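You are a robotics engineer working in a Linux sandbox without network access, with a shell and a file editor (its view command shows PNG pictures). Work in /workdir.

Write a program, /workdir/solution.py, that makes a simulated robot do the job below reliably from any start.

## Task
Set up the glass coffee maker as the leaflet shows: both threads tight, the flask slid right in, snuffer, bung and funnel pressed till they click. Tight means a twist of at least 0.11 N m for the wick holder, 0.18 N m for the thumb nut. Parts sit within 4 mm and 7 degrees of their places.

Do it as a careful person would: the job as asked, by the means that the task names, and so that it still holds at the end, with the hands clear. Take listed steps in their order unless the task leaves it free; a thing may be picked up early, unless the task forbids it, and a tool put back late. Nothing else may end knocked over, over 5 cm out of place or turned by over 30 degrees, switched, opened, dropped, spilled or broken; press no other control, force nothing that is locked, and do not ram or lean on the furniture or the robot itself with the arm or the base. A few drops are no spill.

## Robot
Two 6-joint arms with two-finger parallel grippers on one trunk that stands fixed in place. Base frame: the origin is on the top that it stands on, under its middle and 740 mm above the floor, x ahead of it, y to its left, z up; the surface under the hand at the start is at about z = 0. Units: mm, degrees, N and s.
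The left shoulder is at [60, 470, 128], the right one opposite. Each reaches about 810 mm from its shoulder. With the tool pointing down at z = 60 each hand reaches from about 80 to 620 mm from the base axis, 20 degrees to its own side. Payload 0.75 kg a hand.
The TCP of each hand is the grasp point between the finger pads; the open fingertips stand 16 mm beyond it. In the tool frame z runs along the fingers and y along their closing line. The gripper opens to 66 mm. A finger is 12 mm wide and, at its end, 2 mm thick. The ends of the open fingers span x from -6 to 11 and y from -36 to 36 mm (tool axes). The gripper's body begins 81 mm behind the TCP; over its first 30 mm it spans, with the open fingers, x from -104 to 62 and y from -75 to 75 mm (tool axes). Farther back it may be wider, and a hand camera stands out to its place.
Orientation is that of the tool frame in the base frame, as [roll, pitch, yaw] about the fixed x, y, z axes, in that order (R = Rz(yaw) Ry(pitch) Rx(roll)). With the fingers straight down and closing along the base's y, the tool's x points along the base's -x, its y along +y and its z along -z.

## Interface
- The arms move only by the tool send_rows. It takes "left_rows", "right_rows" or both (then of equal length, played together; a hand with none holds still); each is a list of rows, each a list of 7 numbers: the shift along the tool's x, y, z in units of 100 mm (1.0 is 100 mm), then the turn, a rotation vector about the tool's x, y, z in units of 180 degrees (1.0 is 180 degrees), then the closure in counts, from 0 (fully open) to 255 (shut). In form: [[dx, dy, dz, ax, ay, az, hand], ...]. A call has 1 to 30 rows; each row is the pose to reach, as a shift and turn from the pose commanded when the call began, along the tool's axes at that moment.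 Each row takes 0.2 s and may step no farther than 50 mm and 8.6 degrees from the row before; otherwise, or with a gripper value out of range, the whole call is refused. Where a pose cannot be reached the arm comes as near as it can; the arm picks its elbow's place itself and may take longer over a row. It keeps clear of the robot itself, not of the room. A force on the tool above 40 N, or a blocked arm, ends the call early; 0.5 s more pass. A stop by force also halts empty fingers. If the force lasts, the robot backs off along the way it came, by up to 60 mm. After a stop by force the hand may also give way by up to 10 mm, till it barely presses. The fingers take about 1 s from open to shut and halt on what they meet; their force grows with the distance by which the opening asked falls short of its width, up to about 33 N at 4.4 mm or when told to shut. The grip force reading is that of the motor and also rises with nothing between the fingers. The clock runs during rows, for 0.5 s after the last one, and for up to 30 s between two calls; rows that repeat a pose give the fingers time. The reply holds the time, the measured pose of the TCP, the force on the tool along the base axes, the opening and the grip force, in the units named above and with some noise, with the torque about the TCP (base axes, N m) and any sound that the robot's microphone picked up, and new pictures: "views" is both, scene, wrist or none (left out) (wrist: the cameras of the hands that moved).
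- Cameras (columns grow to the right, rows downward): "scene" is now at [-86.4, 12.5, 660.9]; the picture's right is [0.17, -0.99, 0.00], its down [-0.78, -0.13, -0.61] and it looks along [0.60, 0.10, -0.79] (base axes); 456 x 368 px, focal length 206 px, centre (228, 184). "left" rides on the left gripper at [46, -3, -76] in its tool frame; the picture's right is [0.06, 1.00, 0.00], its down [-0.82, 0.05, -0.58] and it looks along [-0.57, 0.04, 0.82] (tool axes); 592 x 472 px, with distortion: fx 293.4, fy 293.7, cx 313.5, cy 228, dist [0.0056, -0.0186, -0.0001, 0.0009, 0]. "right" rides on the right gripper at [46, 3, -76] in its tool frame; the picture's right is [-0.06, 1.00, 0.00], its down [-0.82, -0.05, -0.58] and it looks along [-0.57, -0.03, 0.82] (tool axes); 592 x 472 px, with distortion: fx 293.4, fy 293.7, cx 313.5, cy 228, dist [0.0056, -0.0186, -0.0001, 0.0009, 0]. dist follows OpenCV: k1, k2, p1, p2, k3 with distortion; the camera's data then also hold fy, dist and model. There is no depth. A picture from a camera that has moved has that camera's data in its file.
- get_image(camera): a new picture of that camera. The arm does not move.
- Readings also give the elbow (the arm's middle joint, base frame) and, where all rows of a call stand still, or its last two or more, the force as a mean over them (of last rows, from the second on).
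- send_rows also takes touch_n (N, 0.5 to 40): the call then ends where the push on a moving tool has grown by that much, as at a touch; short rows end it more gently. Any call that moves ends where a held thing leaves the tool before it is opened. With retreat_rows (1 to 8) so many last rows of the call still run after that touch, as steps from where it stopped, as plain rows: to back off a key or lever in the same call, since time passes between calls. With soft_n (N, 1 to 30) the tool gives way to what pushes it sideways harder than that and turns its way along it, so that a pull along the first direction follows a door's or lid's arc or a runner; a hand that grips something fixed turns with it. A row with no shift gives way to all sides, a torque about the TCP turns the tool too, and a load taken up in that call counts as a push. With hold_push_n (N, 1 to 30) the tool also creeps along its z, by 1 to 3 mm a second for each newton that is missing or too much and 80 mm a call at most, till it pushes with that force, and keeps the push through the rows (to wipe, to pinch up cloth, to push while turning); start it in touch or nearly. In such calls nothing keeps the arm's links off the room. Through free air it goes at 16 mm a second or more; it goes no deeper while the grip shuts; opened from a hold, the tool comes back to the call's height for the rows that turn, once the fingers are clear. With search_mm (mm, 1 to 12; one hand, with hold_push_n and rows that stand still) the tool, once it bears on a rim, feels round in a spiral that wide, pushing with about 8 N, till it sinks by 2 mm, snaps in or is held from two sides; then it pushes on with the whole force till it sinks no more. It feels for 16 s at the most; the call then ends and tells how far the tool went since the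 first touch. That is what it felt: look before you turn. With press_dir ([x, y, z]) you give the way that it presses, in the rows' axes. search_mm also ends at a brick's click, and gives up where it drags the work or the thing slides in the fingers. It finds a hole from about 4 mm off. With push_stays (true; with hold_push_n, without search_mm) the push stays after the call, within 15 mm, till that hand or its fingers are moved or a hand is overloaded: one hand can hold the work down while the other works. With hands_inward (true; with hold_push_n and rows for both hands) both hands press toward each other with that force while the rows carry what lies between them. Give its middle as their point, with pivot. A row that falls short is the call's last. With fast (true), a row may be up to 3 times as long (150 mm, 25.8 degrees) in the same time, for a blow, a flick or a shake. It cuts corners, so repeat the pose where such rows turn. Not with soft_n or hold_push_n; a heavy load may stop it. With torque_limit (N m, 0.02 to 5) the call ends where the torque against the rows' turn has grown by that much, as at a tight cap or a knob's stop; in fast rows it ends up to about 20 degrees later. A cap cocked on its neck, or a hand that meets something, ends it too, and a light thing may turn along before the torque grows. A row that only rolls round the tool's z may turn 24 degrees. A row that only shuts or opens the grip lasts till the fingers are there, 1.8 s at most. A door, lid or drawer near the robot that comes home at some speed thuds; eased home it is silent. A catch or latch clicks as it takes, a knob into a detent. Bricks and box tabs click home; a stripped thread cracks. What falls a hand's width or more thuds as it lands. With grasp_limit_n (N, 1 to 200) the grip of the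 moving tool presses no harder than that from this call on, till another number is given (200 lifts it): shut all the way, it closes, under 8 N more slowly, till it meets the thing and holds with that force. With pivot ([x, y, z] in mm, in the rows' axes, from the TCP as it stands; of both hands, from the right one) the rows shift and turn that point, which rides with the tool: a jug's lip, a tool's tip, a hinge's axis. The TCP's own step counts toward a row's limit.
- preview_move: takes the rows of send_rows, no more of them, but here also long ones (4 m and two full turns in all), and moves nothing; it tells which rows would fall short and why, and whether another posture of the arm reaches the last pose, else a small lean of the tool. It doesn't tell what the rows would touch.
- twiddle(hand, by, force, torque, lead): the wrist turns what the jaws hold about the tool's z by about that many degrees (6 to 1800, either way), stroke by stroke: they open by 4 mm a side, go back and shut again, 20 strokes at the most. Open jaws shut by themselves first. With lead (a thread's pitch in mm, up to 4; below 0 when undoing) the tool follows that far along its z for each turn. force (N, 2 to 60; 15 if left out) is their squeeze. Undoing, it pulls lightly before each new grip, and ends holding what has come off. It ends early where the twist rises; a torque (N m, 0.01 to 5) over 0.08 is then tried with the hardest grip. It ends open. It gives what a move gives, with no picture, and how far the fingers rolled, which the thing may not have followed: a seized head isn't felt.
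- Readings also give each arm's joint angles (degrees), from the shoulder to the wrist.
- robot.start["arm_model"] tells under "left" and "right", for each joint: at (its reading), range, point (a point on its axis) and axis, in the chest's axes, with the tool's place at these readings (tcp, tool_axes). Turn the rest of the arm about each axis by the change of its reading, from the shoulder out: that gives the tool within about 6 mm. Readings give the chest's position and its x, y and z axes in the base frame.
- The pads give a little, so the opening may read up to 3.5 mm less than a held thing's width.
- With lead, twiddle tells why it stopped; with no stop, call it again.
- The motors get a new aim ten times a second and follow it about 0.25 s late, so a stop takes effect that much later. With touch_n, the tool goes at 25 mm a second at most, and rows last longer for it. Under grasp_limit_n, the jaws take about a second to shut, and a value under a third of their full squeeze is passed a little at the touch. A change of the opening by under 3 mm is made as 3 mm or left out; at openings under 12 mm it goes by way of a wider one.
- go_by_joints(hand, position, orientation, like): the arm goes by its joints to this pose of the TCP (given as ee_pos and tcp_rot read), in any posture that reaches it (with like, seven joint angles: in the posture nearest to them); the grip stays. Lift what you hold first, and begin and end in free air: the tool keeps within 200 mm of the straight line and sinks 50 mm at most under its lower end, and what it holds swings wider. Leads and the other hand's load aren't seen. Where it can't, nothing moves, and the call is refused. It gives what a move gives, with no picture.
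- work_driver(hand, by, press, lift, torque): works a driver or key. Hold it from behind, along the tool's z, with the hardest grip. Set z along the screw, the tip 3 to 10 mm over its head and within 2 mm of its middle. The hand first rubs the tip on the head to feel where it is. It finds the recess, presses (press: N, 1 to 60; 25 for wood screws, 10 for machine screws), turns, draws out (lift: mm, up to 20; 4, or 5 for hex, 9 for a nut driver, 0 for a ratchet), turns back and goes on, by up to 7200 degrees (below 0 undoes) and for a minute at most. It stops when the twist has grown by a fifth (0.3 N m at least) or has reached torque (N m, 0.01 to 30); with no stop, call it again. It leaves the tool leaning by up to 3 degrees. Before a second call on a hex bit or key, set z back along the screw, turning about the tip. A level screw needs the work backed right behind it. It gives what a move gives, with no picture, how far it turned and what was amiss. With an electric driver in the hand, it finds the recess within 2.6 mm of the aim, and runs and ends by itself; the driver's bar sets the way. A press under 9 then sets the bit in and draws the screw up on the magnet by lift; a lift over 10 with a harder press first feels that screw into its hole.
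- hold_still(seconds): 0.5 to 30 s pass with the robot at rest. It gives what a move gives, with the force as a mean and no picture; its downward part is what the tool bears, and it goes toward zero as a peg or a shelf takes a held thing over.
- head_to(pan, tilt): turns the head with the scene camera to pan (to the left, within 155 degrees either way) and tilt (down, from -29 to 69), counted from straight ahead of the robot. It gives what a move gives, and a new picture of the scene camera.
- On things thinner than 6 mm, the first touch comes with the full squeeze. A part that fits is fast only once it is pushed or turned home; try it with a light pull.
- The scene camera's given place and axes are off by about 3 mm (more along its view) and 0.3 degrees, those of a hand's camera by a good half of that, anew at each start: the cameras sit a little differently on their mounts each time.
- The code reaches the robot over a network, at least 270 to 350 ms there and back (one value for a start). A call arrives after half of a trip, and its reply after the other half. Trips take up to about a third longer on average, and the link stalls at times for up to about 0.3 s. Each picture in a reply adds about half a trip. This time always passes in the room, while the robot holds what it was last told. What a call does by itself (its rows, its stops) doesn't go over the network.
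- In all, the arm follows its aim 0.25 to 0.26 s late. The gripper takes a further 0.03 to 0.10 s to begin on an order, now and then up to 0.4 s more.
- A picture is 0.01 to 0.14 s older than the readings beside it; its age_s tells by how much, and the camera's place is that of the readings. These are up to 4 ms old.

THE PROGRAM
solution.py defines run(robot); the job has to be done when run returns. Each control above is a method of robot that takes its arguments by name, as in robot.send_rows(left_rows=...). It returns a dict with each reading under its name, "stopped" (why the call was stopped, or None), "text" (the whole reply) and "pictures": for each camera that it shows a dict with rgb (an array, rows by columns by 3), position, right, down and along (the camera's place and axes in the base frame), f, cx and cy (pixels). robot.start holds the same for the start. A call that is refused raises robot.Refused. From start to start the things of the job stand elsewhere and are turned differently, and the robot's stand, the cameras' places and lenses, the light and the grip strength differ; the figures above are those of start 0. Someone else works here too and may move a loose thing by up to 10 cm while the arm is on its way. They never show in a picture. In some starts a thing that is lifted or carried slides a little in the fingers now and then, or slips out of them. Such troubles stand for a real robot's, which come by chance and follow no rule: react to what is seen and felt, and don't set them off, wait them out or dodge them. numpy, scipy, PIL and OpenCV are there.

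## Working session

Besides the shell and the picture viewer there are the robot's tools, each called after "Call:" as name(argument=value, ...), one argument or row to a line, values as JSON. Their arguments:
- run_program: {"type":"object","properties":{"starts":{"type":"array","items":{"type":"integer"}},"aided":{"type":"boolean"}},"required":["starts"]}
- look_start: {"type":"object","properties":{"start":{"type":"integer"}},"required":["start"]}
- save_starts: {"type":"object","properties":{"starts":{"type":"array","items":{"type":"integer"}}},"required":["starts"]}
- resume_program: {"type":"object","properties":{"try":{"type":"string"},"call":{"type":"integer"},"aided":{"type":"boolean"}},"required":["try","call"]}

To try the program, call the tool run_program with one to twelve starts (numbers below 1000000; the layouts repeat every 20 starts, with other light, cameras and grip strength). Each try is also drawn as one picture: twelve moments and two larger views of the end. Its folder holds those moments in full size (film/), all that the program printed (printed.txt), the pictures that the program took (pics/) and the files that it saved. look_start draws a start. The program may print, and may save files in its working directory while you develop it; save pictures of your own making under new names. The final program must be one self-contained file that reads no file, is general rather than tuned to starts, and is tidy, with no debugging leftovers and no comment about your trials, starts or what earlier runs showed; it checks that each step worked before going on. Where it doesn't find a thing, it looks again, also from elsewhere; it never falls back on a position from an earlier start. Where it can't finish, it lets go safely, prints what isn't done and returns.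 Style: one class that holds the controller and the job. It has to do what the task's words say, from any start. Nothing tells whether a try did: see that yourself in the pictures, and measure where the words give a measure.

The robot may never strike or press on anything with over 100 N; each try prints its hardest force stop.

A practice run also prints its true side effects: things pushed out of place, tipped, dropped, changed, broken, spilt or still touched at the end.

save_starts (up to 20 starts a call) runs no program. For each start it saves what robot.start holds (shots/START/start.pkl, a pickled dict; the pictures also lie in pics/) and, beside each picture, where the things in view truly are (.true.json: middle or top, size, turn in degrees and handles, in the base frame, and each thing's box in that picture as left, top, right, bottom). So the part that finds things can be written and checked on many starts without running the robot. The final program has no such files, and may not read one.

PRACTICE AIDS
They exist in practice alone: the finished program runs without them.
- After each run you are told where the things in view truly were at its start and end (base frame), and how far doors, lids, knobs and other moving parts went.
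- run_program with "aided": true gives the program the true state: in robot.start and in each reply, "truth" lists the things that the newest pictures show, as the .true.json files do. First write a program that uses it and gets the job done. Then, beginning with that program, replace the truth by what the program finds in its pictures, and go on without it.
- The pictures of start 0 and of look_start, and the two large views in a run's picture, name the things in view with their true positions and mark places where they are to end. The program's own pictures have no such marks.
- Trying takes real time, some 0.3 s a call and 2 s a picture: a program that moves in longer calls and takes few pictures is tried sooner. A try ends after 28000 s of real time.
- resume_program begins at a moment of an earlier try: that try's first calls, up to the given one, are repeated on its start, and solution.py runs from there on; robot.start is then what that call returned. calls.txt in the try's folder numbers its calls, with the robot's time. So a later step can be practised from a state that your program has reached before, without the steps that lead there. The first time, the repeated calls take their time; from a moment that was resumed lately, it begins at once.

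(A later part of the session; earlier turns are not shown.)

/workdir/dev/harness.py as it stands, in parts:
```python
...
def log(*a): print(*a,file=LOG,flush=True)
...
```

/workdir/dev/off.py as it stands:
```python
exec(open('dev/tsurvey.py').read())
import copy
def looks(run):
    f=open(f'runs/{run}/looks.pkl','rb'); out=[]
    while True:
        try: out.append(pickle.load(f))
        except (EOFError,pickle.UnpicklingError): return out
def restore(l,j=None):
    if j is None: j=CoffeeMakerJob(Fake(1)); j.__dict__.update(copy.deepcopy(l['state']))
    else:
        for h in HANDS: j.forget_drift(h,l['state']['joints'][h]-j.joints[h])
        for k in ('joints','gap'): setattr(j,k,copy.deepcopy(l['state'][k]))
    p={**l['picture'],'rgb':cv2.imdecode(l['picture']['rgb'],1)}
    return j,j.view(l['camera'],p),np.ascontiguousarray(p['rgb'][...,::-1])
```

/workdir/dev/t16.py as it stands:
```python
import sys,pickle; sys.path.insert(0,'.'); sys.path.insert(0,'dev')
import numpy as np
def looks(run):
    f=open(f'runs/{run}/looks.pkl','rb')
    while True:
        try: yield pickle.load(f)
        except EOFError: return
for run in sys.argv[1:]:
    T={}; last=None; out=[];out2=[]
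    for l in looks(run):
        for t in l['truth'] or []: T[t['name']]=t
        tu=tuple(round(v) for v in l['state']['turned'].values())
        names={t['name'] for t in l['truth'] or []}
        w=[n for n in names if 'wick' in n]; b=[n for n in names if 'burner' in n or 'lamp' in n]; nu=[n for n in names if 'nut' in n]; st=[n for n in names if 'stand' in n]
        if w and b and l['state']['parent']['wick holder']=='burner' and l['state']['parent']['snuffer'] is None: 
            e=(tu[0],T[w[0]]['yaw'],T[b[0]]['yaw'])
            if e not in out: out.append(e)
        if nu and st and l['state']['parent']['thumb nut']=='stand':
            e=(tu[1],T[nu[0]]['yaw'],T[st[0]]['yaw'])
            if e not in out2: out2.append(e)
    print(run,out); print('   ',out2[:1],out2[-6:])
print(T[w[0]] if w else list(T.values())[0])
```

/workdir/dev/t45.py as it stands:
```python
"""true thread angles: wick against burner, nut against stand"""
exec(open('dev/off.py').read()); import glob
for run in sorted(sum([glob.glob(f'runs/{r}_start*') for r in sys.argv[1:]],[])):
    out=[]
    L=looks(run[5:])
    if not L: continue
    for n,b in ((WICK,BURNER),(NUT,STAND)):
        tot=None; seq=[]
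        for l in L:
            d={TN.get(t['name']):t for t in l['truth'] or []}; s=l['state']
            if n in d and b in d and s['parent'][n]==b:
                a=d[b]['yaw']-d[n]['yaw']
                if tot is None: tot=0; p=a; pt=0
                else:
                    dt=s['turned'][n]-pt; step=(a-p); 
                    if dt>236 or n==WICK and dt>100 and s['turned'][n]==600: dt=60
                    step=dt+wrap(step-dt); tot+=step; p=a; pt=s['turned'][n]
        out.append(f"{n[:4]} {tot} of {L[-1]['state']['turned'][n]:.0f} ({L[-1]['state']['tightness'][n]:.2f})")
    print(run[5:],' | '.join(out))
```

```bash
cd /workdir && python3 dev/t45.py 04[1-8] 2>&1 | tail -30; for r in 016 017 018; do echo == $r; tail -42 runs/${r}_start1/printed.txt | cut -c1-150; done
```

```text
Traceback (most recent call last):
  File "/workdir/dev/t45.py", line 18, in <module>
    out.append(f"{n[:4]} {tot} of {L[-1]['state']['turned'][n]:.0f} ({L[-1]['state']['tightness'][n]:.2f})")
                                                                      ~~~~~~~~~~~~~~^^^^^^^^^^^^^
KeyError: 'tightness'
== 016
#129 shut t272.2 [218.2   1.9  56.6] F [-0.91, -0.88, 2.33] M [0.06, 0.06, 0.04] g 29.6 32.2
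#131 turn t279.9 [217.5   2.6  54. ] F [0.0, 4.3, 13.6] M [-0.18, 0.03, 0.08] g 29.6 31.9 wick holder[220.0, 2.0, 46.0] y-170.0 t0 burner[220.0, 2.0, 
    dev [-0.79  1.22  1.1  -0.5  -0.38  0.58] q [68.92 38.14 66.15  7.99 82.54 28.8 ]
#140 shut t299.3 [218.1   2.4  56.1] F [-0.54, 0.57, 3.15] M [-0.06, 0.06, 0.05] g 29.6 32.2
#142 turn t306.9 [217.3   2.6  53.4] F [-0.4, 4.4, 12.8] M [-0.1, 0.04, 0.13] g 29.6 32.4 wick holder[220.0, 2.0, 46.0] y79.0 t0 burner[220.0, 2.0, 24
    dev [-0.85  1.26  0.96 -0.39 -0.22  0.33] q [68.98 38.11 66.32  7.89 82.34 29.05]
#148 shut t320.3 [218.9   0.9  53.8] F [-0.07, 0.49, 2.21] M [0.04, 0.04, 0.05] g 29.4 32.0
#150 turn t328.1 [210.7  -1.3  47.9] F [-1.8, -1.1, 10.7] M [-0.05, 0.1, 0.34] g 26.8 32.4 wick holder[219.0, 4.0, 46.0] y0.0 t1 burner[219.0, 3.0, 25
    dev [-1.49  0.76  0.64 -0.2  -1.27  0.69] q [69.62 38.62 66.66  7.7  83.32 28.68]
#156 shut t341.8 [219.5   1.5  53.5] F [-0.14, 1.52, 3.49] M [-0.04, 0.1, 0.06] g 29.4 31.8
#158 turn t349.6 [211.6  -3.   57.5] F [-0.5, 1.4, 2.6] M [0.06, -0.05, -0.04] g 0.0 25.0 wick holder[227.0, 12.0, 51.0] y-35.0 t17 burner[223.0, 7.0,
    dev [0. 0. 0. 0. 0. 0.] q [69.58 37.71 66.39  7.4  84.41 26.76]
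15 dev5 0.33 q5 27.6 0.12 14.5 
15 dev5 0.44 q5 28.7 0.09 12.2 
15 dev5 0.57 q5 29.8 0.13 13.2 [-35.0, 38.0, 93.0]
15 dev5 0.50 q5 31.1 0.14 12.6 
15 dev5 0.31 q5 32.5 0.1 12.3 
15 dev5 0.50 q5 33.5 0.12 11.4 [-36.0, 37.0, 93.0]
15 dev5 0.55 q5 34.6 0.13 11.8 
15 dev5 0.35 q5 36.0 0.14 12.7 
15 dev5 0.51 q5 37.0 0.11 11.6 [-37.0, 36.0, 93.0]
15 dev5 0.25 q5 38.5 0.13 12.4 
15 dev5 0.57 q5 39.4 0.08 11.9 
15 dev5 0.47 q5 40.7 0.1 12.7 [-38.0, 35.0, 93.0]
30 dev5 0.36 q5 41.5 0.09 27.1 
30 dev5 0.53 q5 42.6 0.1 26.1 
30 dev5 0.43 q5 43.9 0.1 25.7 [-38.0, 34.0, 93.0]
30 dev5 0.93 q5 44.6 0.41 26.7 
30 dev5 2.05 q5 44.6 0.75 28.9 
30 dev5 2.76 q5 45.1 1.29 26.9 [-39.0, 34.0, 93.0]
30 dev5 3.44 q5 45.7 1.45 29.9 
30 dev5 3.51 q5 46.8 1.42 30.2 
30 dev5 2.80 q5 48.7 1.13 27.5 [-43.0, 30.0, 89.0]
30 dev5 3.06 q5 49.6 1.28 27.4 
30 dev5 3.39 q5 50.5 1.38 28.9 
30 dev5 3.08 q5 52.0 1.36 29.0 [-47.0, 26.0, 86.0]
== 017
#148 shut t320.5 [217.3   3.8  52.1] F [-0.07, 1.04, 2.46] M [0.02, 0.0, 0.05] g 29.8 31.8 wick holder[220.0, 2.0, 46.0] y78.0 t0
a 127.5 d5 0.17 0.12 21.3 29.6 
a 125.0 d5 0.51 0.06 21.0 29.6 [68.0, 109.0, 94.0]
a 122.5 d5 0.34 0.12 21.4 29.6 
a 120.0 d5 -0.09 0.13 20.8 29.6 [63.0, 108.0, 94.0]
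a 117.5 d5 0.36 0.2 22.5 29.6 
a 115.0 d5 0.41 0.12 20.4 29.6 [58.0, 107.0, 94.0]
a 112.5 d5 0.31 0.17 19.7 29.6 
a 110.0 d5 0.40 0.2 22.2 29.6 [53.0, 106.0, 94.0]
a 107.5 d5 0.54 0.24 22.4 29.6 
a 105.0 d5 0.46 0.2 20.5 29.4 [49.0, 103.0, 94.0]
a 102.5 d5 0.56 0.22 23.5 29.4 
a 100.0 d5 0.75 0.27 22.1 29.4 [44.0, 101.0, 94.0]
a 97.5 d5 0.63 0.22 22.1 29.4 
a 95.0 d5 0.38 0.25 19.7 29.4 [39.0, 99.0, 93.0]
a 92.5 d5 0.52 0.24 19.6 29.4 
a 90.0 d5 0.50 0.28 21.9 29.4 [34.0, 96.0, 93.0]
a 87.5 d5 0.47 0.23 20.8 29.4 
a 85.0 d5 0.69 0.31 21.6 29.4 [30.0, 93.0, 93.0]
a 82.5 d5 0.81 0.27 19.3 29.4 
a 80.0 d5 0.48 0.29 21.8 29.4 [25.0, 90.0, 93.0]
a 77.5 d5 0.77 0.31 22.9 29.4 
a 75.0 d5 0.40 0.25 15.3 29.4 [20.0, 86.0, 93.0]
a 72.5 d5 0.67 0.27 13.7 29.4 
a 70.0 d5 0.75 0.3 14.7 29.4 [15.0, 81.0, 93.0]
a 67.5 d5 0.78 0.3 13.8 29.4 
a 65.0 d5 0.66 0.26 18.4 29.4 [10.0, 78.0, 93.0]
a 62.5 d5 0.53 0.29 17.6 29.4 
a 60.0 d5 0.55 0.3 17.0 29.4 [5.0, 74.0, 93.0]
a 57.5 d5 0.68 0.28 18.3 29.4 
a 55.0 d5 0.86 0.28 18.1 29.4 [1.0, 71.0, 93.0]
#179 end t368.6 [217.5   4.1  45.9] F [0.7, 4.2, 18.1] M [0.05, 0.32, 0.28] g 29.4 31.7 wick holder[219.0, 2.0, 46.0] y1.0 t1 burner[219.0, 2.0, 24.0]
== 018
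left t374.5 [224.    8.3  88.2] F [-2.9, -8.7, -1.3] M [-0.01, -0.03, -0.04] g 42.4 0.1 wick holder[220.0, 1.0, 46.0] y1.0 t0 burner[220.0, 1.0, 24.0]
  best 40.0 37.7 [ 36.  -6. 141.   4.  43.  -3.]
at snuffer t393.9 [ 256.6 -321.    11.3] F [-0.6, 0.6, 1.1] M [0.02, -0.03, -0.03] g 39.4 0.0 snuffer[257.0, -321.0, 9.0] y61.0 t0
shut t395.4 [ 256.1 -320.5   10.9] F [0.63, -0.42, 2.15] M [-0.02, 0.08, -0.03] g 16.6 32.4 snuffer[257.0, -320.0, 9.0] y60.0 t0
lifted t398.4 [ 257.5 -321.2   82.7] F [-0.1, -0.6, -2.8] M [0.02, -0.04, 0.01] g 16.6 31.7 snuffer[259.0, -321.0, 80.0] y60.0 t1
   expected [ 258.4  -320.43   71.82]
  best 130.0 88.4 [ 74.  35.  69.  -4.  80. -53.]
servo t415.6 [220.5   0.3  73.1] F [0.8, 3.5, 1.4] M [-0.08, 0.03, 0.0] g 16.6 32.1 snuffer[221.0, 0.0, 71.0] y150.0 t0
servo t418.1 [219.1   1.6  75.3] F [0.1, 2.4, 1.2] M [-0.09, -0.03, -0.03] g 16.6 31.6 snuffer[220.0, 2.0, 73.0] y150.0 t0
down t422.9 [218.9   0.6  67.4] F [0.01, 1.45, 1.83] M [-0.05, 0.01, 0.06] g 16.6 31.5 snuffer[220.0, 1.0, 66.0] y150.0 t0
down t425.1 [219.4   1.2  63. ] F [-0.23, 1.34, 1.45] M [-0.06, 0.0, 0.01] g 16.6 32.0 snuffer[220.0, 1.0, 61.0] y150.0 t0
down t427.3 [219.4   1.5  59. ] F [1.03, 1.34, 5.92] M [-0.06, 0.04, 0.04] g 16.6 32.2 snuffer[220.0, 2.0, 57.0] y150.0 t0
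push t429.9 [219.1   1.1  58.9] F [-0.03, -1.41, 8.2] M [0.07, 0.02, 0.06] g 16.6 32.0 snuffer[220.0, 1.0, 57.0] y150.0 t0
push t432.6 [219.    1.3  58. ] F [1.06, 1.22, 10.24] M [-0.02, -0.07, 0.06] g 16.6 31.5 snuffer[220.0, 1.0, 56.0] y150.0 t0 heard: snap
push t435.2 [219.    1.1  57.9] F [-0.16, -1.56, 13.31] M [0.09, -0.05, 0.04] g 16.6 32.0 snuffer[220.0, 1.0, 56.0] y149.0 t0
push t437.9 [218.9   1.1  57.8] F [1.1, -0.46, 16.76] M [0.07, -0.08, 0.04] g 16.6 31.9 snuffer[220.0, 1.0, 56.0] y149.0 t0
push t440.5 [219.1   1.   53.9] F [1.12, 2.05, 18.53] M [0.07, -0.07, 0.06] g 16.4 32.3 snuffer[220.0, 1.0, 56.0] y148.0 t0
left t446.3 [217.7   0.3 101.2] F [0.4, -0.8, -2.7] M [0.08, 0.05, 0.04] g 30.4 0.1 snuffer[220.0, 1.0, 56.0] y148.0 t0
  best 104.0 41.2 [ 78.  -5. 139.   4.  44. -25.]
at bracket t458.2 [ 112.2 -220.9   12.1] F [0.1, -0.1, 2.1] M [0.01, 0.01, -0.06] g 45.4 0.0 bracket[101.0, -177.0, 10.0] y104.0 t0
shut t459.7 [ 112.1 -222.    11.3] F [-0.46, 0.09, 1.81] M [-0.03, 0.01, 0.03] g 23.2 32.2 bracket[101.0, -177.0, 10.0] y104.0 t0
lifted t462.7 [ 112.3 -220.6   83.5] F [-0.4, 0.3, -2.4] M [0.0, 0.02, -0.05] g 23.2 32.2 bracket[102.0, -175.0, 82.0] y105.0 t0
   expected [ 100.69 -175.67   72.44]
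[ 66.78  13.42  78.19   3.72  86.93 -24.21] [221.61 -24.58 176.5 ]
servo t471.3 [223.4 -71.2 221.6] F [1.3, 4.2, 1.7] M [-0.08, 0.01, -0.03] g 23.2 32.2 bracket[223.0, -23.0, 219.0] y93.0 t0
servo t478.0 [221.7 -73.6 222.1] F [0.7, 1.4, -0.1] M [-0.02, -0.04, 0.01] g 23.2 32.4 bracket[222.0, -25.0, 219.0] y93.0 t1
down t481.1 [222.  -72.9 209.6] F [2.56, 6.08, 1.8] M [-0.09, -0.01, -0.03] g 23.2 32.3 bracket[222.0, -24.0, 207.0] y93.0 t0 stand[221.0, -13.0, 104.
down t483.3 [221.9 -72.  202.9] F [2.57, 5.16, 1.94] M [-0.07, 0.03, 0.05] g 23.2 31.7 bracket[222.0, -24.0, 200.0] y93.0 t0 stand[221.0, -13.0, 104.0
down t485.6 [221.9 -71.9 197.2] F [2.5, 4.96, 1.35] M [-0.04, 0.05, 0.01] g 23.2 31.9 bracket[222.0, -24.0, 195.0] y93.0 t0 stand[221.0, -13.0, 104.0]
down t488.2 [221.6 -71.9 188.4] F [2.84, 5.17, 1.99] M [-0.07, 0.0, -0.02] g 23.2 32.0 bracket[221.0, -24.0, 186.0] y93.0 t0 stand[221.0, -13.0, 104.0
```

```bash
cd /workdir && for r in 012 013 014 015 016; do echo == $r $(wc -l < runs/${r}_start1/printed.txt); grep -E "wick holder\[" runs/${r}_start1/printed.txt | sed -E 's/F \[.*\] M (\[[^]]*\])/M\1/; s/ +/ /g' | cut -c1-190 | tail -14; done; python3 dev/t16.py 040_start1 041_start1 042_start1 2>&1 | grep "^04" | cut -c1-330
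```

```text
== 012 35
#41 at wick holder t97.0 [311.3 68.7 21.3] M[0.0, 0.03, 0.0] g 50.6 0.0 wick holder[311.0, 67.0, 14.0] y63.0 t0 the right forearm leant on something, up to 9 N
#42 shut t98.4 [310.3 67.4 23.1] M[0.07, 0.02, 0.02] g 29.8 31.8 wick holder[313.0, 67.0, 14.0] y64.0 t0 the right forearm leant on something, up to 8 N
#43 lifted t101.5 [305.1 60.4 90.6] M[0.04, -0.03, 0.0] g 29.8 31.9 wick holder[306.0, 57.0, 79.0] y64.0 t0 the right forearm leant on something, up to 10 N
#50 servo t115.6 [220.7 3. 65.2] M[0.04, -0.01, 0.06] g 29.8 31.6 wick holder[223.0, 2.0, 56.0] y54.0 t0 taken
#56 servo t126.3 [218.3 3.8 64.4] M[0.0, 0.04, -0.01] g 29.8 31.9 wick holder[221.0, 2.0, 55.0] y54.0 t0 taken
#62 down t139.5 [217.2 4.4 58.6] M[-0.08, 0.03, 0.05] g 29.8 31.9 wick holder[220.0, 3.0, 50.0] y54.0 t1 burner[220.0, 2.0, 24.0] y127.0 t1
#63 down t141.9 [217.4 4.5 58.1] M[-0.17, -0.07, -0.02] g 29.8 31.9 wick holder[220.0, 3.0, 50.0] y54.0 t0 burner[220.0, 3.0, 24.0] y127.0 t0
== 013 18
#65 turn10 t146.0 [217.5 4.5 58.1] M[-0.1, -0.08, 0.09] g 29.8 32.0 wick holder[220.0, 3.0, 50.0] y45.0 t0 burner[220.0, 3.0, 24.0] y127.0 t0
#67 open t149.2 [218.4 3.5 57.9] M[0.05, 0.03, -0.04] g 39.8 0.0 wick holder[220.0, 3.0, 50.0] y45.0 t0 burner[220.0, 3.0, 24.0] y127.0 t0
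#69 shut t153.1 [218.4 3.6 55.5] M[-0.02, 0.03, -0.02] g 29.8 31.8 wick holder[220.0, 2.0, 50.0] y45.0 t0
#71 turn t158.7 [217.4 3. 54.6] M[-0.04, -0.1, 0.07] g 29.8 32.1 wick holder[220.0, 2.0, 49.0] y-55.0 t0 burner[220.0, 2.0, 24.0] y126.0 t0 stand[221.0, -13.0, 104.0] y93.0 t0
#73 open t162.0 [217.6 3.1 53.5] M[-0.05, 0.04, -0.04] g 39.8 0.1 wick holder[220.0, 2.0, 49.0] y-55.0 t0 burner[220.0, 2.0, 24.0] y126.0 t0
#75 shut t165.9 [218. 0.9 52.5] M[0.08, -0.02, -0.06] g 29.8 31.6 wick holder[219.0, 0.0, 50.0] y-55.0 t2
#77 turn t171.3 [216.8 2.2 50.4] M[0.23, -0.04, 0.11] g 29.6 32.1 wick holder[220.0, 1.0, 49.0] y-154.0 t0 burner[220.0, 1.0, 24.0] y125.0 t0 stand[221.0, -13.0, 104.0] y93.0 t0
#79 open t174.6 [217.2 2.2 49.1] M[-0.05, 0.05, -0.05] g 39.6 0.0 wick holder[220.0, 2.0, 49.0] y-154.0 t0 burner[220.0, 2.0, 24.0] y124.0 t0
#81 shut t178.4 [217.9 1.5 48.5] M[0.04, -0.02, -0.07] g 29.8 31.7 wick holder[219.0, 0.0, 49.0] y-155.0 t2
#83 turn t183.9 [217.3 2.2 46.9] M[0.23, -0.08, 0.09] g 29.8 32.4 wick holder[220.0, 1.0, 48.0] y106.0 t0 burner[220.0, 1.0, 24.0] y124.0 t0 stand[221.0, -13.0, 104.0] y93.0 t0
#85 open t187.2 [218.2 1.4 46.8] M[0.03, 0.01, -0.04] g 39.8 0.1 wick holder[220.0, 1.0, 48.0] y106.0 t0 burner[220.0, 1.0, 24.0] y124.0 t0
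#87 shut t191.2 [219.8 1.5 45.8] M[0.03, -0.02, -0.08] g 29.4 31.8 wick holder[220.0, 2.0, 48.0] y107.0 t0
#89 turn t196.0 [219.4 1.3 45.9] M[-0.09, -0.09, -0.13] g 29.4 32.4 wick holder[221.0, 2.0, 48.0] y75.0 t0 burner[220.0, 2.0, 24.0] y115.0 t0 stand[221.0, -13.0, 104.0] y94.0 t0 stopped in r
== 014 17
#94 shut t207.2 [218.4 2.4 54.8] M[-0.2, -0.12, -0.01] g 29.6 32.3 wick holder[221.0, 2.0, 48.0] y75.0 t0 burner[221.0, 2.0, 24.0] y115.0 t0
== 015 25
#122 turn t258.5 [217.3 2.6 52.4] M[-0.06, 0.11, 0.09] g 29.6 32.1 wick holder[220.0, 2.0, 47.0] y-60.0 t0 burner[220.0, 2.0, 24.0] y112.0 t0 stand[221.0, -13.0, 104.0] y94.0 t0
== 016 36
#131 turn t279.9 [217.5 2.6 54. ] M[-0.18, 0.03, 0.08] g 29.6 31.9 wick holder[220.0, 2.0, 46.0] y-170.0 t0 burner[220.0, 2.0, 24.0] y111.0 t0 stand[221.0, -13.0, 104.0] y94.0 t0
#142 turn t306.9 [217.3 2.6 53.4] M[-0.1, 0.04, 0.13] g 29.6 32.4 wick holder[220.0, 2.0, 46.0] y79.0 t0 burner[220.0, 2.0, 24.0] y110.0 t0 stand[221.0, -13.0, 104.0] y94.0 t0
#150 turn t328.1 [210.7 -1.3 47.9] M[-0.05, 0.1, 0.34] g 26.8 32.4 wick holder[219.0, 4.0, 46.0] y0.0 t1 burner[219.0, 3.0, 25.0] y73.0 t1 stand[221.0, -13.0, 104.0] y94.0 t0
#158 turn t349.6 [211.6 -3. 57.5] M[0.06, -0.05, -0.04] g 0.0 25.0 wick holder[227.0, 12.0, 51.0] y-35.0 t17 burner[223.0, 7.0, 30.0] y38.0 t17 stand[221.0, -13.0, 104.0] y93.0 t0 stopped in
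040_start1 []
041_start1 []
042_start1 []
```

```bash
cd /workdir && cat > dev/t46.py <<'E'
import re,glob,sys
for f in sorted(sum([glob.glob(f'runs/{r}_start*/log.txt') for r in sys.argv[1:]],[])):
    on=False; out=[]
    for l in open(f):
        if l.startswith('==='): on=l.startswith('=== screw wick')
        m=re.match(r'\d+ t\d+ (\S+) \w n(\d+) p\[(.*?)\] F\[(.*?)\]',l)
        if on and m:
            z=float(m.group(3).split()[2])
            if m.group(1).endswith('shut_on/grip'): z0=z; out.append(f'| {z:.1f}'); k=0
            elif 'stroke/' in m.group(1):
                k+=1
                if k<=2: out.append(f'{z-z0:.1f}')
    print(f[5:16],' '.join(out[:24]))
E
python3 dev/t46.py 050 051; for r in 024 025 026; do echo == $r; tail -24 runs/${r}_start1/printed.txt | cut -c1-110; done
```

```text
050_start0/ 
050_start10 | 59.9 -2.0 -5.2 | 61.6 -1.3 -8.3 | 63.4 -1.8 -6.1 | 61.1 -4.8 -5.9 | 62.6 -2.2 -3.3 | 59.3 -0.7 -2.1 | 59.8 -0.4 -1.7 | 57.2 -1.4 -3.0
050_start12 | 58.1 -1.7 -3.5 | 61.3 -4.2 -5.3 | 57.9 -3.2 -6.2 | 57.9 -3.2 -7.8 | 57.6 -3.6 -7.3 | 56.7 -5.5 -7.2 | 56.9 -4.3 -7.7
050_start13 | 62.4 -3.8 -9.4 | 62.2 -2.5 -11.4 | 60.7 -4.6 -10.0 | 60.5 -3.9 -7.3
050_start14 | 58.2 -0.4 -0.2 | 57.9 -0.2 0.0 | 57.6 -0.2 -0.4 | 57.4 -0.7 -0.5 | 54.5 -0.6 -0.4 | 55.3 -0.4 -0.2
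050_start15 | 55.8 0.0 -0.7 | 55.6 -0.4 -1.0 | 57.0 -0.3 -0.8 | 54.9 -0.3 -0.8 | 54.2 -0.3 -1.2 | 52.1 -0.3 -0.7 | 54.1 -0.4 -1.4 | 53.6 -0.4 -1.0
050_start16 | 56.2 -1.7 -4.4 | 55.2 -1.8 -3.9 | 53.6 -0.8 -3.2 | 53.5 -0.8 -2.3 | 52.7 -1.9 -4.3 | 52.3 -0.9 -1.2
050_start17 | 59.2 -3.7 -10.2 | 57.5 -2.7 -4.5 | 57.3 -4.2 -7.1 | 57.4 -2.4 -3.7 | 55.1 -2.1 -2.9 | 55.0 -1.7 -3.3
050_start2/ | 58.7 -1.0 -2.5 | 58.4 -2.1 -4.0 | 56.4 -1.6 -3.8 | 54.8 -1.1 -2.0 | 55.9 -1.0 -2.1 | 54.6 -2.8 -4.3
050_start3/ | 55.8 -0.4 -3.3 | 55.3 -1.4 -5.0 | 55.1 -1.3 -4.4 | 55.1 -2.0 -7.4 | 53.0 -2.1 -7.3 | 52.1 -3.1 -4.9
050_start4/ | 56.7 -0.9 -2.9 | 56.1 -0.3 -2.2 | 56.5 -0.4 -2.2 | 54.9 -0.3 -2.1 | 54.4 -0.4 -2.3 | 54.6 -0.2 -0.5
050_start7/ 
051_start0/ | 55.7 -1.7 -3.8 | 52.7 -1.4 -1.5 | 60.6 -1.7 -2.0 | 58.9 -1.1 -1.3 | 55.2 -0.8 -1.0 | 57.9 -0.8 -5.3 | 56.1 -1.5 -2.9 | 57.3 -1.8 -3.2
051_start1/ | 56.6 -1.5 -2.6 | 55.6 -2.1 -3.9 | 54.4 -1.2 -2.1 | 53.7 -1.7 -2.6 | 53.1 -1.3 -4.2
051_start11 | 54.1 -0.5 -2.7 | 53.6 -2.5 -6.3 | 53.8 -1.1 -2.8 | 52.7 -2.4 -6.1 | 54.5 -3.4 -5.0 | 52.4 -0.6 -2.0
051_start14 | 58.6 -0.2 0.0 | 58.2 -0.2 -0.2 | 56.6 -0.3 -0.3 | 59.2 -0.5 -0.6 | 55.8 -0.2 0.0 | 54.2 -0.2 -0.2
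051_start18 | 55.5 -0.9 -2.1 | 54.1 -2.2 -2.6 | 55.2 -1.8 -1.4 | 53.7 -1.4 -2.3 | 52.4 -0.8 -2.9 | 51.8 -1.0 -1.7
051_start19 | 59.9 -1.3 -5.6 | 60.9 -2.2 -4.5 | 60.5 -2.6 -4.3 | 58.9 -1.9 -5.2 | 58.4 -3.2 -6.3 | 58.1 -2.8 -5.7
051_start3/ | 57.1 -0.6 -3.2 | 55.6 -0.6 -2.7 | 54.4 -1.6 -5.3 | 54.2 -0.2 -3.4 | 54.2 -1.1 -3.5 | 50.7 -0.6 -1.6
051_start5/ | 57.1 -0.8 -2.7 | 55.9 -0.8 -3.5 | 56.5 -1.4 -4.9 | 56.3 -4.0 -7.6 | 54.9 -4.5 -7.4
051_start6/ | 56.4 -0.2 -3.5 | 54.4 -0.1 -1.2 | 55.7 -0.8 -2.4 | 54.1 -0.8 -1.6 | 53.9 -0.2 -1.6 | 54.0 -0.3 -0.4 | 51.7 -0.5 -2.6
051_start7/ | 60.5 -1.6 -1.9 | 57.8 -0.3 -1.8 | 57.9 -2.6 -3.7 | 58.4 -2.0 -2.2 | 57.6 -2.2 -5.0 | 58.1 -1.4 -2.6 | 58.3 -1.9 -3.1 | 56.7 -1.0 -3.5
051_start8/ | 58.8 -2.0 -7.2 | 57.7 -0.9 -6.5 | 57.2 -1.1 -6.7 | 56.2 -1.8 -6.2 | 55.8 -1.5 -5.4 | 54.3 -0.7 -2.7
051_start9/ | 61.6 -2.8 -5.6 | 59.8 -1.6 -4.2 | 60.2 -1.5 -4.1 | 59.4 -2.5 -6.2 | 58.8 -1.7 -4.3 | 57.9 -2.3 -5.0
== 024
press t853.2 [238.8  46.2  23.3] F [-1.78, -1.91, 25.58] M [-0.06, 0.2, 0.08] g 0.0 25.1 stand[229.0, -18.0, 1
    dev [ 0.44  2.46  1.34  2.51 -0.61  0.12] q [-53.58  31.55  89.9  -34.24  68.47 111.92]
shut t862.1 [220.8 -73.7 212.5] F [1.46, 4.45, 0.83] M [-0.07, -0.04, 0.0] g 26.8 32.2 thumb nut[223.0, -75.0,
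  -91 d5 0.55 0.14 [1.5, 5.0, 1.9] z212.5 26.8 [-176.0, 83.0, 84.0]
  -82 d5 0.46 0.17 [2.1, 5.9, 1.8] z212.5 26.8 [176.0, 83.0, 84.0]
  -75 d5 0.79 0.26 [2.2, 5.6, 2.2] z212.5 26.8 [168.0, 83.0, 84.0]
  -67 d5 1.01 0.35 [2.0, 3.7, -0.7] z212.5 26.6 [161.0, 83.0, 84.0]
  -59 d5 1.12 0.37 [1.3, 3.9, -0.3] z212.5 26.4 [160.0, 83.0, 84.0]
  -51 d5 1.36 0.49 [1.7, 4.0, 0.8] z212.4 26.4 [156.0, 83.0, 84.0]
  -43 d5 1.07 0.45 [1.9, 2.0, -0.1] z212.5 26.4 [153.0, 83.0, 84.0]
  -35 d5 0.80 0.36 [0.9, 2.0, 0.5] z212.3 26.4 [152.0, 83.0, 84.0]
  -27 d5 1.03 0.41 [-0.2, 1.2, -0.5] z212.3 26.4 [152.0, 83.0, 84.0]
  -19 d5 1.09 0.49 [-1.3, 0.8, 1.8] z212.3 26.4 [152.0, 83.0, 84.0]
  -10 d5 0.38 0.14 [-0.9, -1.5, 1.1] z212.4 26.2 [149.0, 83.0, 83.0]
  -3 d5 0.72 0.15 [-0.9, -1.7, 1.4] z212.5 26.0 [144.0, 83.0, 83.0]
  5 d5 0.90 0.14 [-2.5, -3.3, 0.3] z212.4 26.0 [137.0, 83.0, 83.0]
  13 d5 0.60 0.19 [-2.0, -1.2, 0.3] z212.3 26.0 [129.0, 83.0, 84.0]
shut t902.8 [220.9 -73.8 211. ] F [2.11, 6.24, 0.93] M [0.01, 0.06, 0.08] g 26.6 32.3 thumb nut[223.0, -75.0, 
  -91 d5 0.81 0.24 [1.5, 5.4, 2.4] z210.9 26.6 [122.0, 83.0, 83.0]
  -83 d5 0.72 0.22 [1.3, 4.7, 0.1] z210.9 26.6 [114.0, 83.0, 83.0]
  -75 d5 0.74 0.23 [1.4, 3.8, 2.5] z210.9 26.6 [106.0, 83.0, 83.0]
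  -67 d5 0.64 0.2 [0.2, 3.2, -0.1] z210.8 26.6 [98.0, 83.0, 83.0]
  -59 d5 0.66 0.25 [1.4, 3.9, -0.5] z210.8 26.4 [90.0, 82.0, 83.0]
end t924.6 [221.5 -74.2 270.8] F [-1.4, -3.7, -2.4] M [0.02, -0.04, -0.09] g 42.4 0.0 thumb nut[223.0, -75.0, 
== 025
shut 12   -98 d5 0.21 0.03 [2.2, 5.7, 0.0] 27.2 9.8 [-169.0, 84.0]
   -82 d5 0.37 0.08 [1.3, 4.2, 0.4] 27.2 9.6 [176.0, 84.0]
   -67 d5 0.59 0.21 [1.1, 5.8, 1.7] 27.0 9.4 [172.0, 84.0]
   -50 d5 0.54 0.11 [0.9, 1.9, 0.0] 27.2 10.1 [169.0, 84.0]
shut 16   -50 d5 0.51 0.07 [0.6, 2.6, 0.4] 26.8 15.6 [169.0, 84.0]
   -35 d5 1.10 0.28 [0.5, 2.2, 0.9] 26.8 15.2 [165.0, 84.0]
   -19 d5 0.87 0.21 [2.2, 1.9, -0.4] 26.8 15.0 [165.0, 84.0]
   -2 d5 0.41 0.15 [-1.6, 0.3, 0.8] 27.0 15.9 [164.0, 84.0]
shut 20   -2 d5 0.41 0.09 [1.5, 2.2, 0.5] 26.8 19.1 [164.0, 84.0]
   13 d5 0.73 0.28 [0.3, 0.5, 0.1] 26.8 18.6 [163.0, 84.0]
   29 d5 0.86 0.17 [-1.1, 1.2, 1.0] 26.4 17.7 [157.0, 84.0]
   45 d5 0.69 0.13 [-1.5, -0.4, 2.5] 25.8 19.5 [149.0, 84.0]
shut 24   45 d5 0.67 0.12 [-1.5, -0.8, 2.1] 25.8 18.5 [149.0, 84.0]
   62 d5 0.55 0.15 [-2.2, -0.1, 0.5] 24.4 21.7 [145.0, 84.0]
   77 d5 0.74 0.22 [-3.6, 2.8, -0.5] 22.4 23.9 [142.0, 84.0]
   91 d5 0.00 -0.03 [-0.7, -3.0, -1.7] 0.0 0.0 [142.0, 85.0] stopped in row 8 (right hand): the held thing lef
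shut 200   91 d5 -0.01 0.0 [-0.7, -2.0, -1.5] 0.0 0.0 [142.0, 85.0]
   106 d5 0.68 0.04 [-1.0, -1.6, -1.5] 0.0 0.2 [142.0, 85.0]
   122 d5 0.92 0.07 [0.5, 2.2, 1.1] 0.0 0.1 [142.0, 85.0]
   138 d5 0.66 0.07 [0.2, 1.3, 0.9] 0.0 0.2 [142.0, 85.0]
   169 d5 0.61 0.06 [1.1, 1.7, 1.2] 0.0 0.1 [142.0, 85.0]
== 026
tw 0.10   -52 -0.03 [-0.2, 0.0, 0.0] 41.6 0.0 [169.0, 84.0] [223.0, -75.0, 207.0]
['fingers rolled: 8.0', 'strokes: 2', 'stopped: the twist at the wrist rose to the torque asked for']
tw 0.15   -23 0.0 [-0.9, -2.7, -1.8] 41.6 0.0 [167.0, 84.0] [223.0, -75.0, 207.0]
['fingers rolled: 0.0', 'strokes: 2', 'stopped: the twist at the wrist rose to the torque asked for']
tw 0.20   8 -0.04 [-1.4, -3.9, -1.5] 41.6 0.1 [162.0, 84.0] [223.0, -75.0, 207.0]
['fingers rolled: 0.0', 'strokes: 2', 'stopped: the twist at the wrist rose to the torque asked for']
tw 0.25   145 -0.17 [2.0, 4.1, 2.6] 26.4 32.1 [157.0, 84.0] [224.0, -74.0, 207.0]
['fingers rolled: 1.0', 'strokes: 3', 'stopped: the arm has no room for the strokes']
tw 0.30   137 -0.02 [-0.2, -2.9, -0.8] 65.6 0.0 [149.0, 82.0] [222.0, -73.0, 207.0]
['fingers rolled: 4.0', 'strokes: 2', 'stopped: the twist at the wrist rose to the torque asked for']
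tw 0.40   157 0.0 [0.2, 1.4, 0.7] 66.0 0.0 [146.0, 81.0] [219.0, -72.0, 207.0]
['fingers rolled: 1.0', 'strokes: 2']
tw 0.60   170 0.02 [0.1, 0.3, 0.3] 66.0 0.1 [152.0, 80.0] [218.0, -71.0, 207.0]
['fingers rolled: 56.0', 'strokes: 3']
tw 1.00   174 0.02 [0.6, 1.6, 1.2] 65.6 0.1 [164.0, 84.0] [224.0, -74.0, 207.0]
['fingers rolled: 3.0', 'strokes: 3']
```

```bash
cd /workdir && ls && wc -l src/*.py && cat src/d_task.py
```

```text
dev
lg
mk.sh
mkp.sh
old
pics
rs
runs
shots
sl
solution.py
src
start0
t11out
tab.py
   238 src/a_geometry.py
   180 src/b_shapes.py
   198 src/c_vision.py
   108 src/d_task.py
   440 src/e_world.py
   272 src/f_motion.py
    84 src/g_survey.py
   496 src/h_skills.py
     4 src/z_run.py
  2020 total


# --------------------------------------------------------------- the task

# What a part goes on, its pose there, how far above that it begins to enter, the height and width at which it is
# gripped, and the light push under which it goes in. Threaded parts are given where they rest on the start of their threads.
Step = namedtuple("Step", "base seat entry grip width push")
STEPS = {
    BURNER: Step(STAND, shift(0, 0, 6), 6, 17, 52, 3),
    WICK: Step(BURNER, shift(0, 0, 30.5), 5.5, 12.5, 30.6, 3),
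    SNUFFER: Step(WICK, shift(0, 0, 14.8), 12.2, 13, 18, 3),
    BRACKET: Step(STAND, POST @ shift(0, 0, 176), 31, 12, 23.2, 4),
    NUT: Step(STAND, POST @ shift(0, 0, 201.7), 5.3, 16, 27.6, 3),
    FLASK: Step(BRACKET, shift(72, 0, -100), 4, 121.5, 51.8, 1.5),
    BUNG: Step(FLASK, shift(0, 0, 113.7), 12.3, 25, 42, 3),
    FUNNEL: Step(BUNG, shift(0, 0, -88.3), 112, 212, 2.5, 3),
    ROD: Step(FUNNEL, shift(0, 0, 90), 127, 110, 13, 1),
    LID: Step(FUNNEL, shift(0, 0, 211.7), 5.5, 28, 20.4, 1),
}
CLICKING = {SNUFFER: 24, BUNG: 28, FUNNEL: 30}

# Degrees till a thread seats, mm a turn, N m a degree from there on, the twist to reach and the push while turning.
Thread = namedtuple("Thread", "run pitch stiffness twist push")
THREADS = {WICK: Thread(720, 2, 0.007, 0.16, 17), NUT: Thread(2160, 1, 0.013, 0.29, 3)}

# How far things may give way, along and about their own axes, when something is fitted onto them.
PLAY = {STAND: (2, 2, 0, 0, 0, 1.5), BURNER: (0.7, 0.7, 0, 0, 0, 0), BRACKET: (0.2, 0.2, 0, 0.3, 0.5, 0.7),
        FLASK: (1.5, 1.5, 0.2, 1, 1, 0)}
RIM, NECK = 32.5, 105

# The leans at which parts come to rest on the table; they are put down at the first.
LEANS = {BURNER: (0, 90, 137, 180), WICK: (0, 90, 134), SNUFFER: (0, 90), BRACKET: (0, 174), NUT: (0, 70, 180),
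         FLASK: (0, 99), BUNG: (0, 66, 180), FUNNEL: (80,), ROD: (98,), LID: (0, 140)}
Kind = namedtuple("Kind", "tilt drawback poses")
BRACKET_NECK = shift(29, 0, -1.5)
TILTS = (-150, -135, -120, -90, -45, -30, -20, -10, 0, 10, 20, 30, 40, 45, 50, 55, 60, 90, 120, 135, 150, 180)
TABLE_TILTS = (-40, 55)
DETOUR = 300


def resting(name, poses):
    """Poses of a thing, raised or lowered till it touches the table."""
    return shift(np.multiply.outer(-carry(poses, SKINS[name])[..., 2].min(-1), UP)) @ poses


def at_rest(name, pose, slack):
    """Whether a part lies on the table by itself, within this many mm."""
    return abs((resting(name, pose) - pose)[2, 3]) < slack and np.abs(LEANS[name] - lean_of(pose)).min() < 0.5


def off_table(poses):
    """Tool poses, raised as far as keeps the fingers off the table."""
    balls = finger_balls(0)
    lowest = (carry(poses, balls[:, :3])[..., 2] - balls[:, 3]).min(-1)
    return shift(np.multiply.outer(np.maximum(2.5 - lowest, 0), UP)) @ poses


def approach(name):
    """A part's way to its seat, as offsets from there; it is lined up at the second and let go by the last."""
    if name == FLASK:
        return np.array([(85, 0, 4), (55, 0, 4), (-1.5, 0, 4), (-1.5, 0, -1.5)])
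    entry = STEPS[name].entry
    return np.outer([entry + (25 if entry < 100 else 15), entry + 4, 24 if name == ROD else -1.5], UP)


def loose_gap(name):
    return max(STEPS[name].width + 11, 24)


def wide_gap(name):
    return min(STEPS[name].width + 24, WIDEST)


def lift_of(name):
    return shift(UP * max(40, STEPS[name].entry + 13))


def backed(pose, mm):
    """A tool pose drawn back and up."""
    return shift(np.multiply.outer(mm, UP / 2)) @ pose @ shift(np.multiply.outer(mm, -UP / 2))


def nose(name):
    """The point of a part that has to find its way in."""
    return UP * NECK * (name == FLASK)


def grasp_of(name, heading, tilt, aside=0):
    """The tool's pose in a part's frame; the pads rise with the tilt, so that the fingers reach no lower."""
    angle = np.radians(np.abs(tilt))
    ahead, rise = (tilt / 5 - 3, (tilt - 45) / 3) if name == FUNNEL else (0, 8 * np.cos(angle) + 6 * np.sin(angle) - 8)
    return spin(Z, heading) @ hand_pose((ahead, aside, STEPS[name].grip + max(rise, 0)), 0, tilt)


def grasps_of(name, pitch=15):
    """Kinds of grasp: the tilt, the drawback for fitting, and the tool's poses that differ by a turn about the part."""
    headings = np.arange(0, 360, pitch)
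    if name == FUNNEL:
        return [Kind(tilt, abs(tilt - 45) / 2, grasp_of(name, headings, tilt, aside))
                for tilt in range(40, 61, 5) for aside in (-RIM, RIM)]
    kinds = [Kind(tilt, max(tilt / 4, -tilt / 2) if abs(tilt) <= 60 else np.inf, grasp_of(name, turn, tilt))
             for tilt in TILTS for turn in ([[0], [180]] if name == BRACKET else [headings])]
    return kinds + [Kind(tilt, np.inf, BRACKET_NECK @ poses) for tilt, _, poses in kinds if name == BRACKET]


def lean_down(name, tilt):
    """The lean nearest to its first at which a part that is gripped with this tilt can be put on the table."""
    return tilt - np.clip(tilt - LEANS[name][0], *TABLE_TILTS)
```

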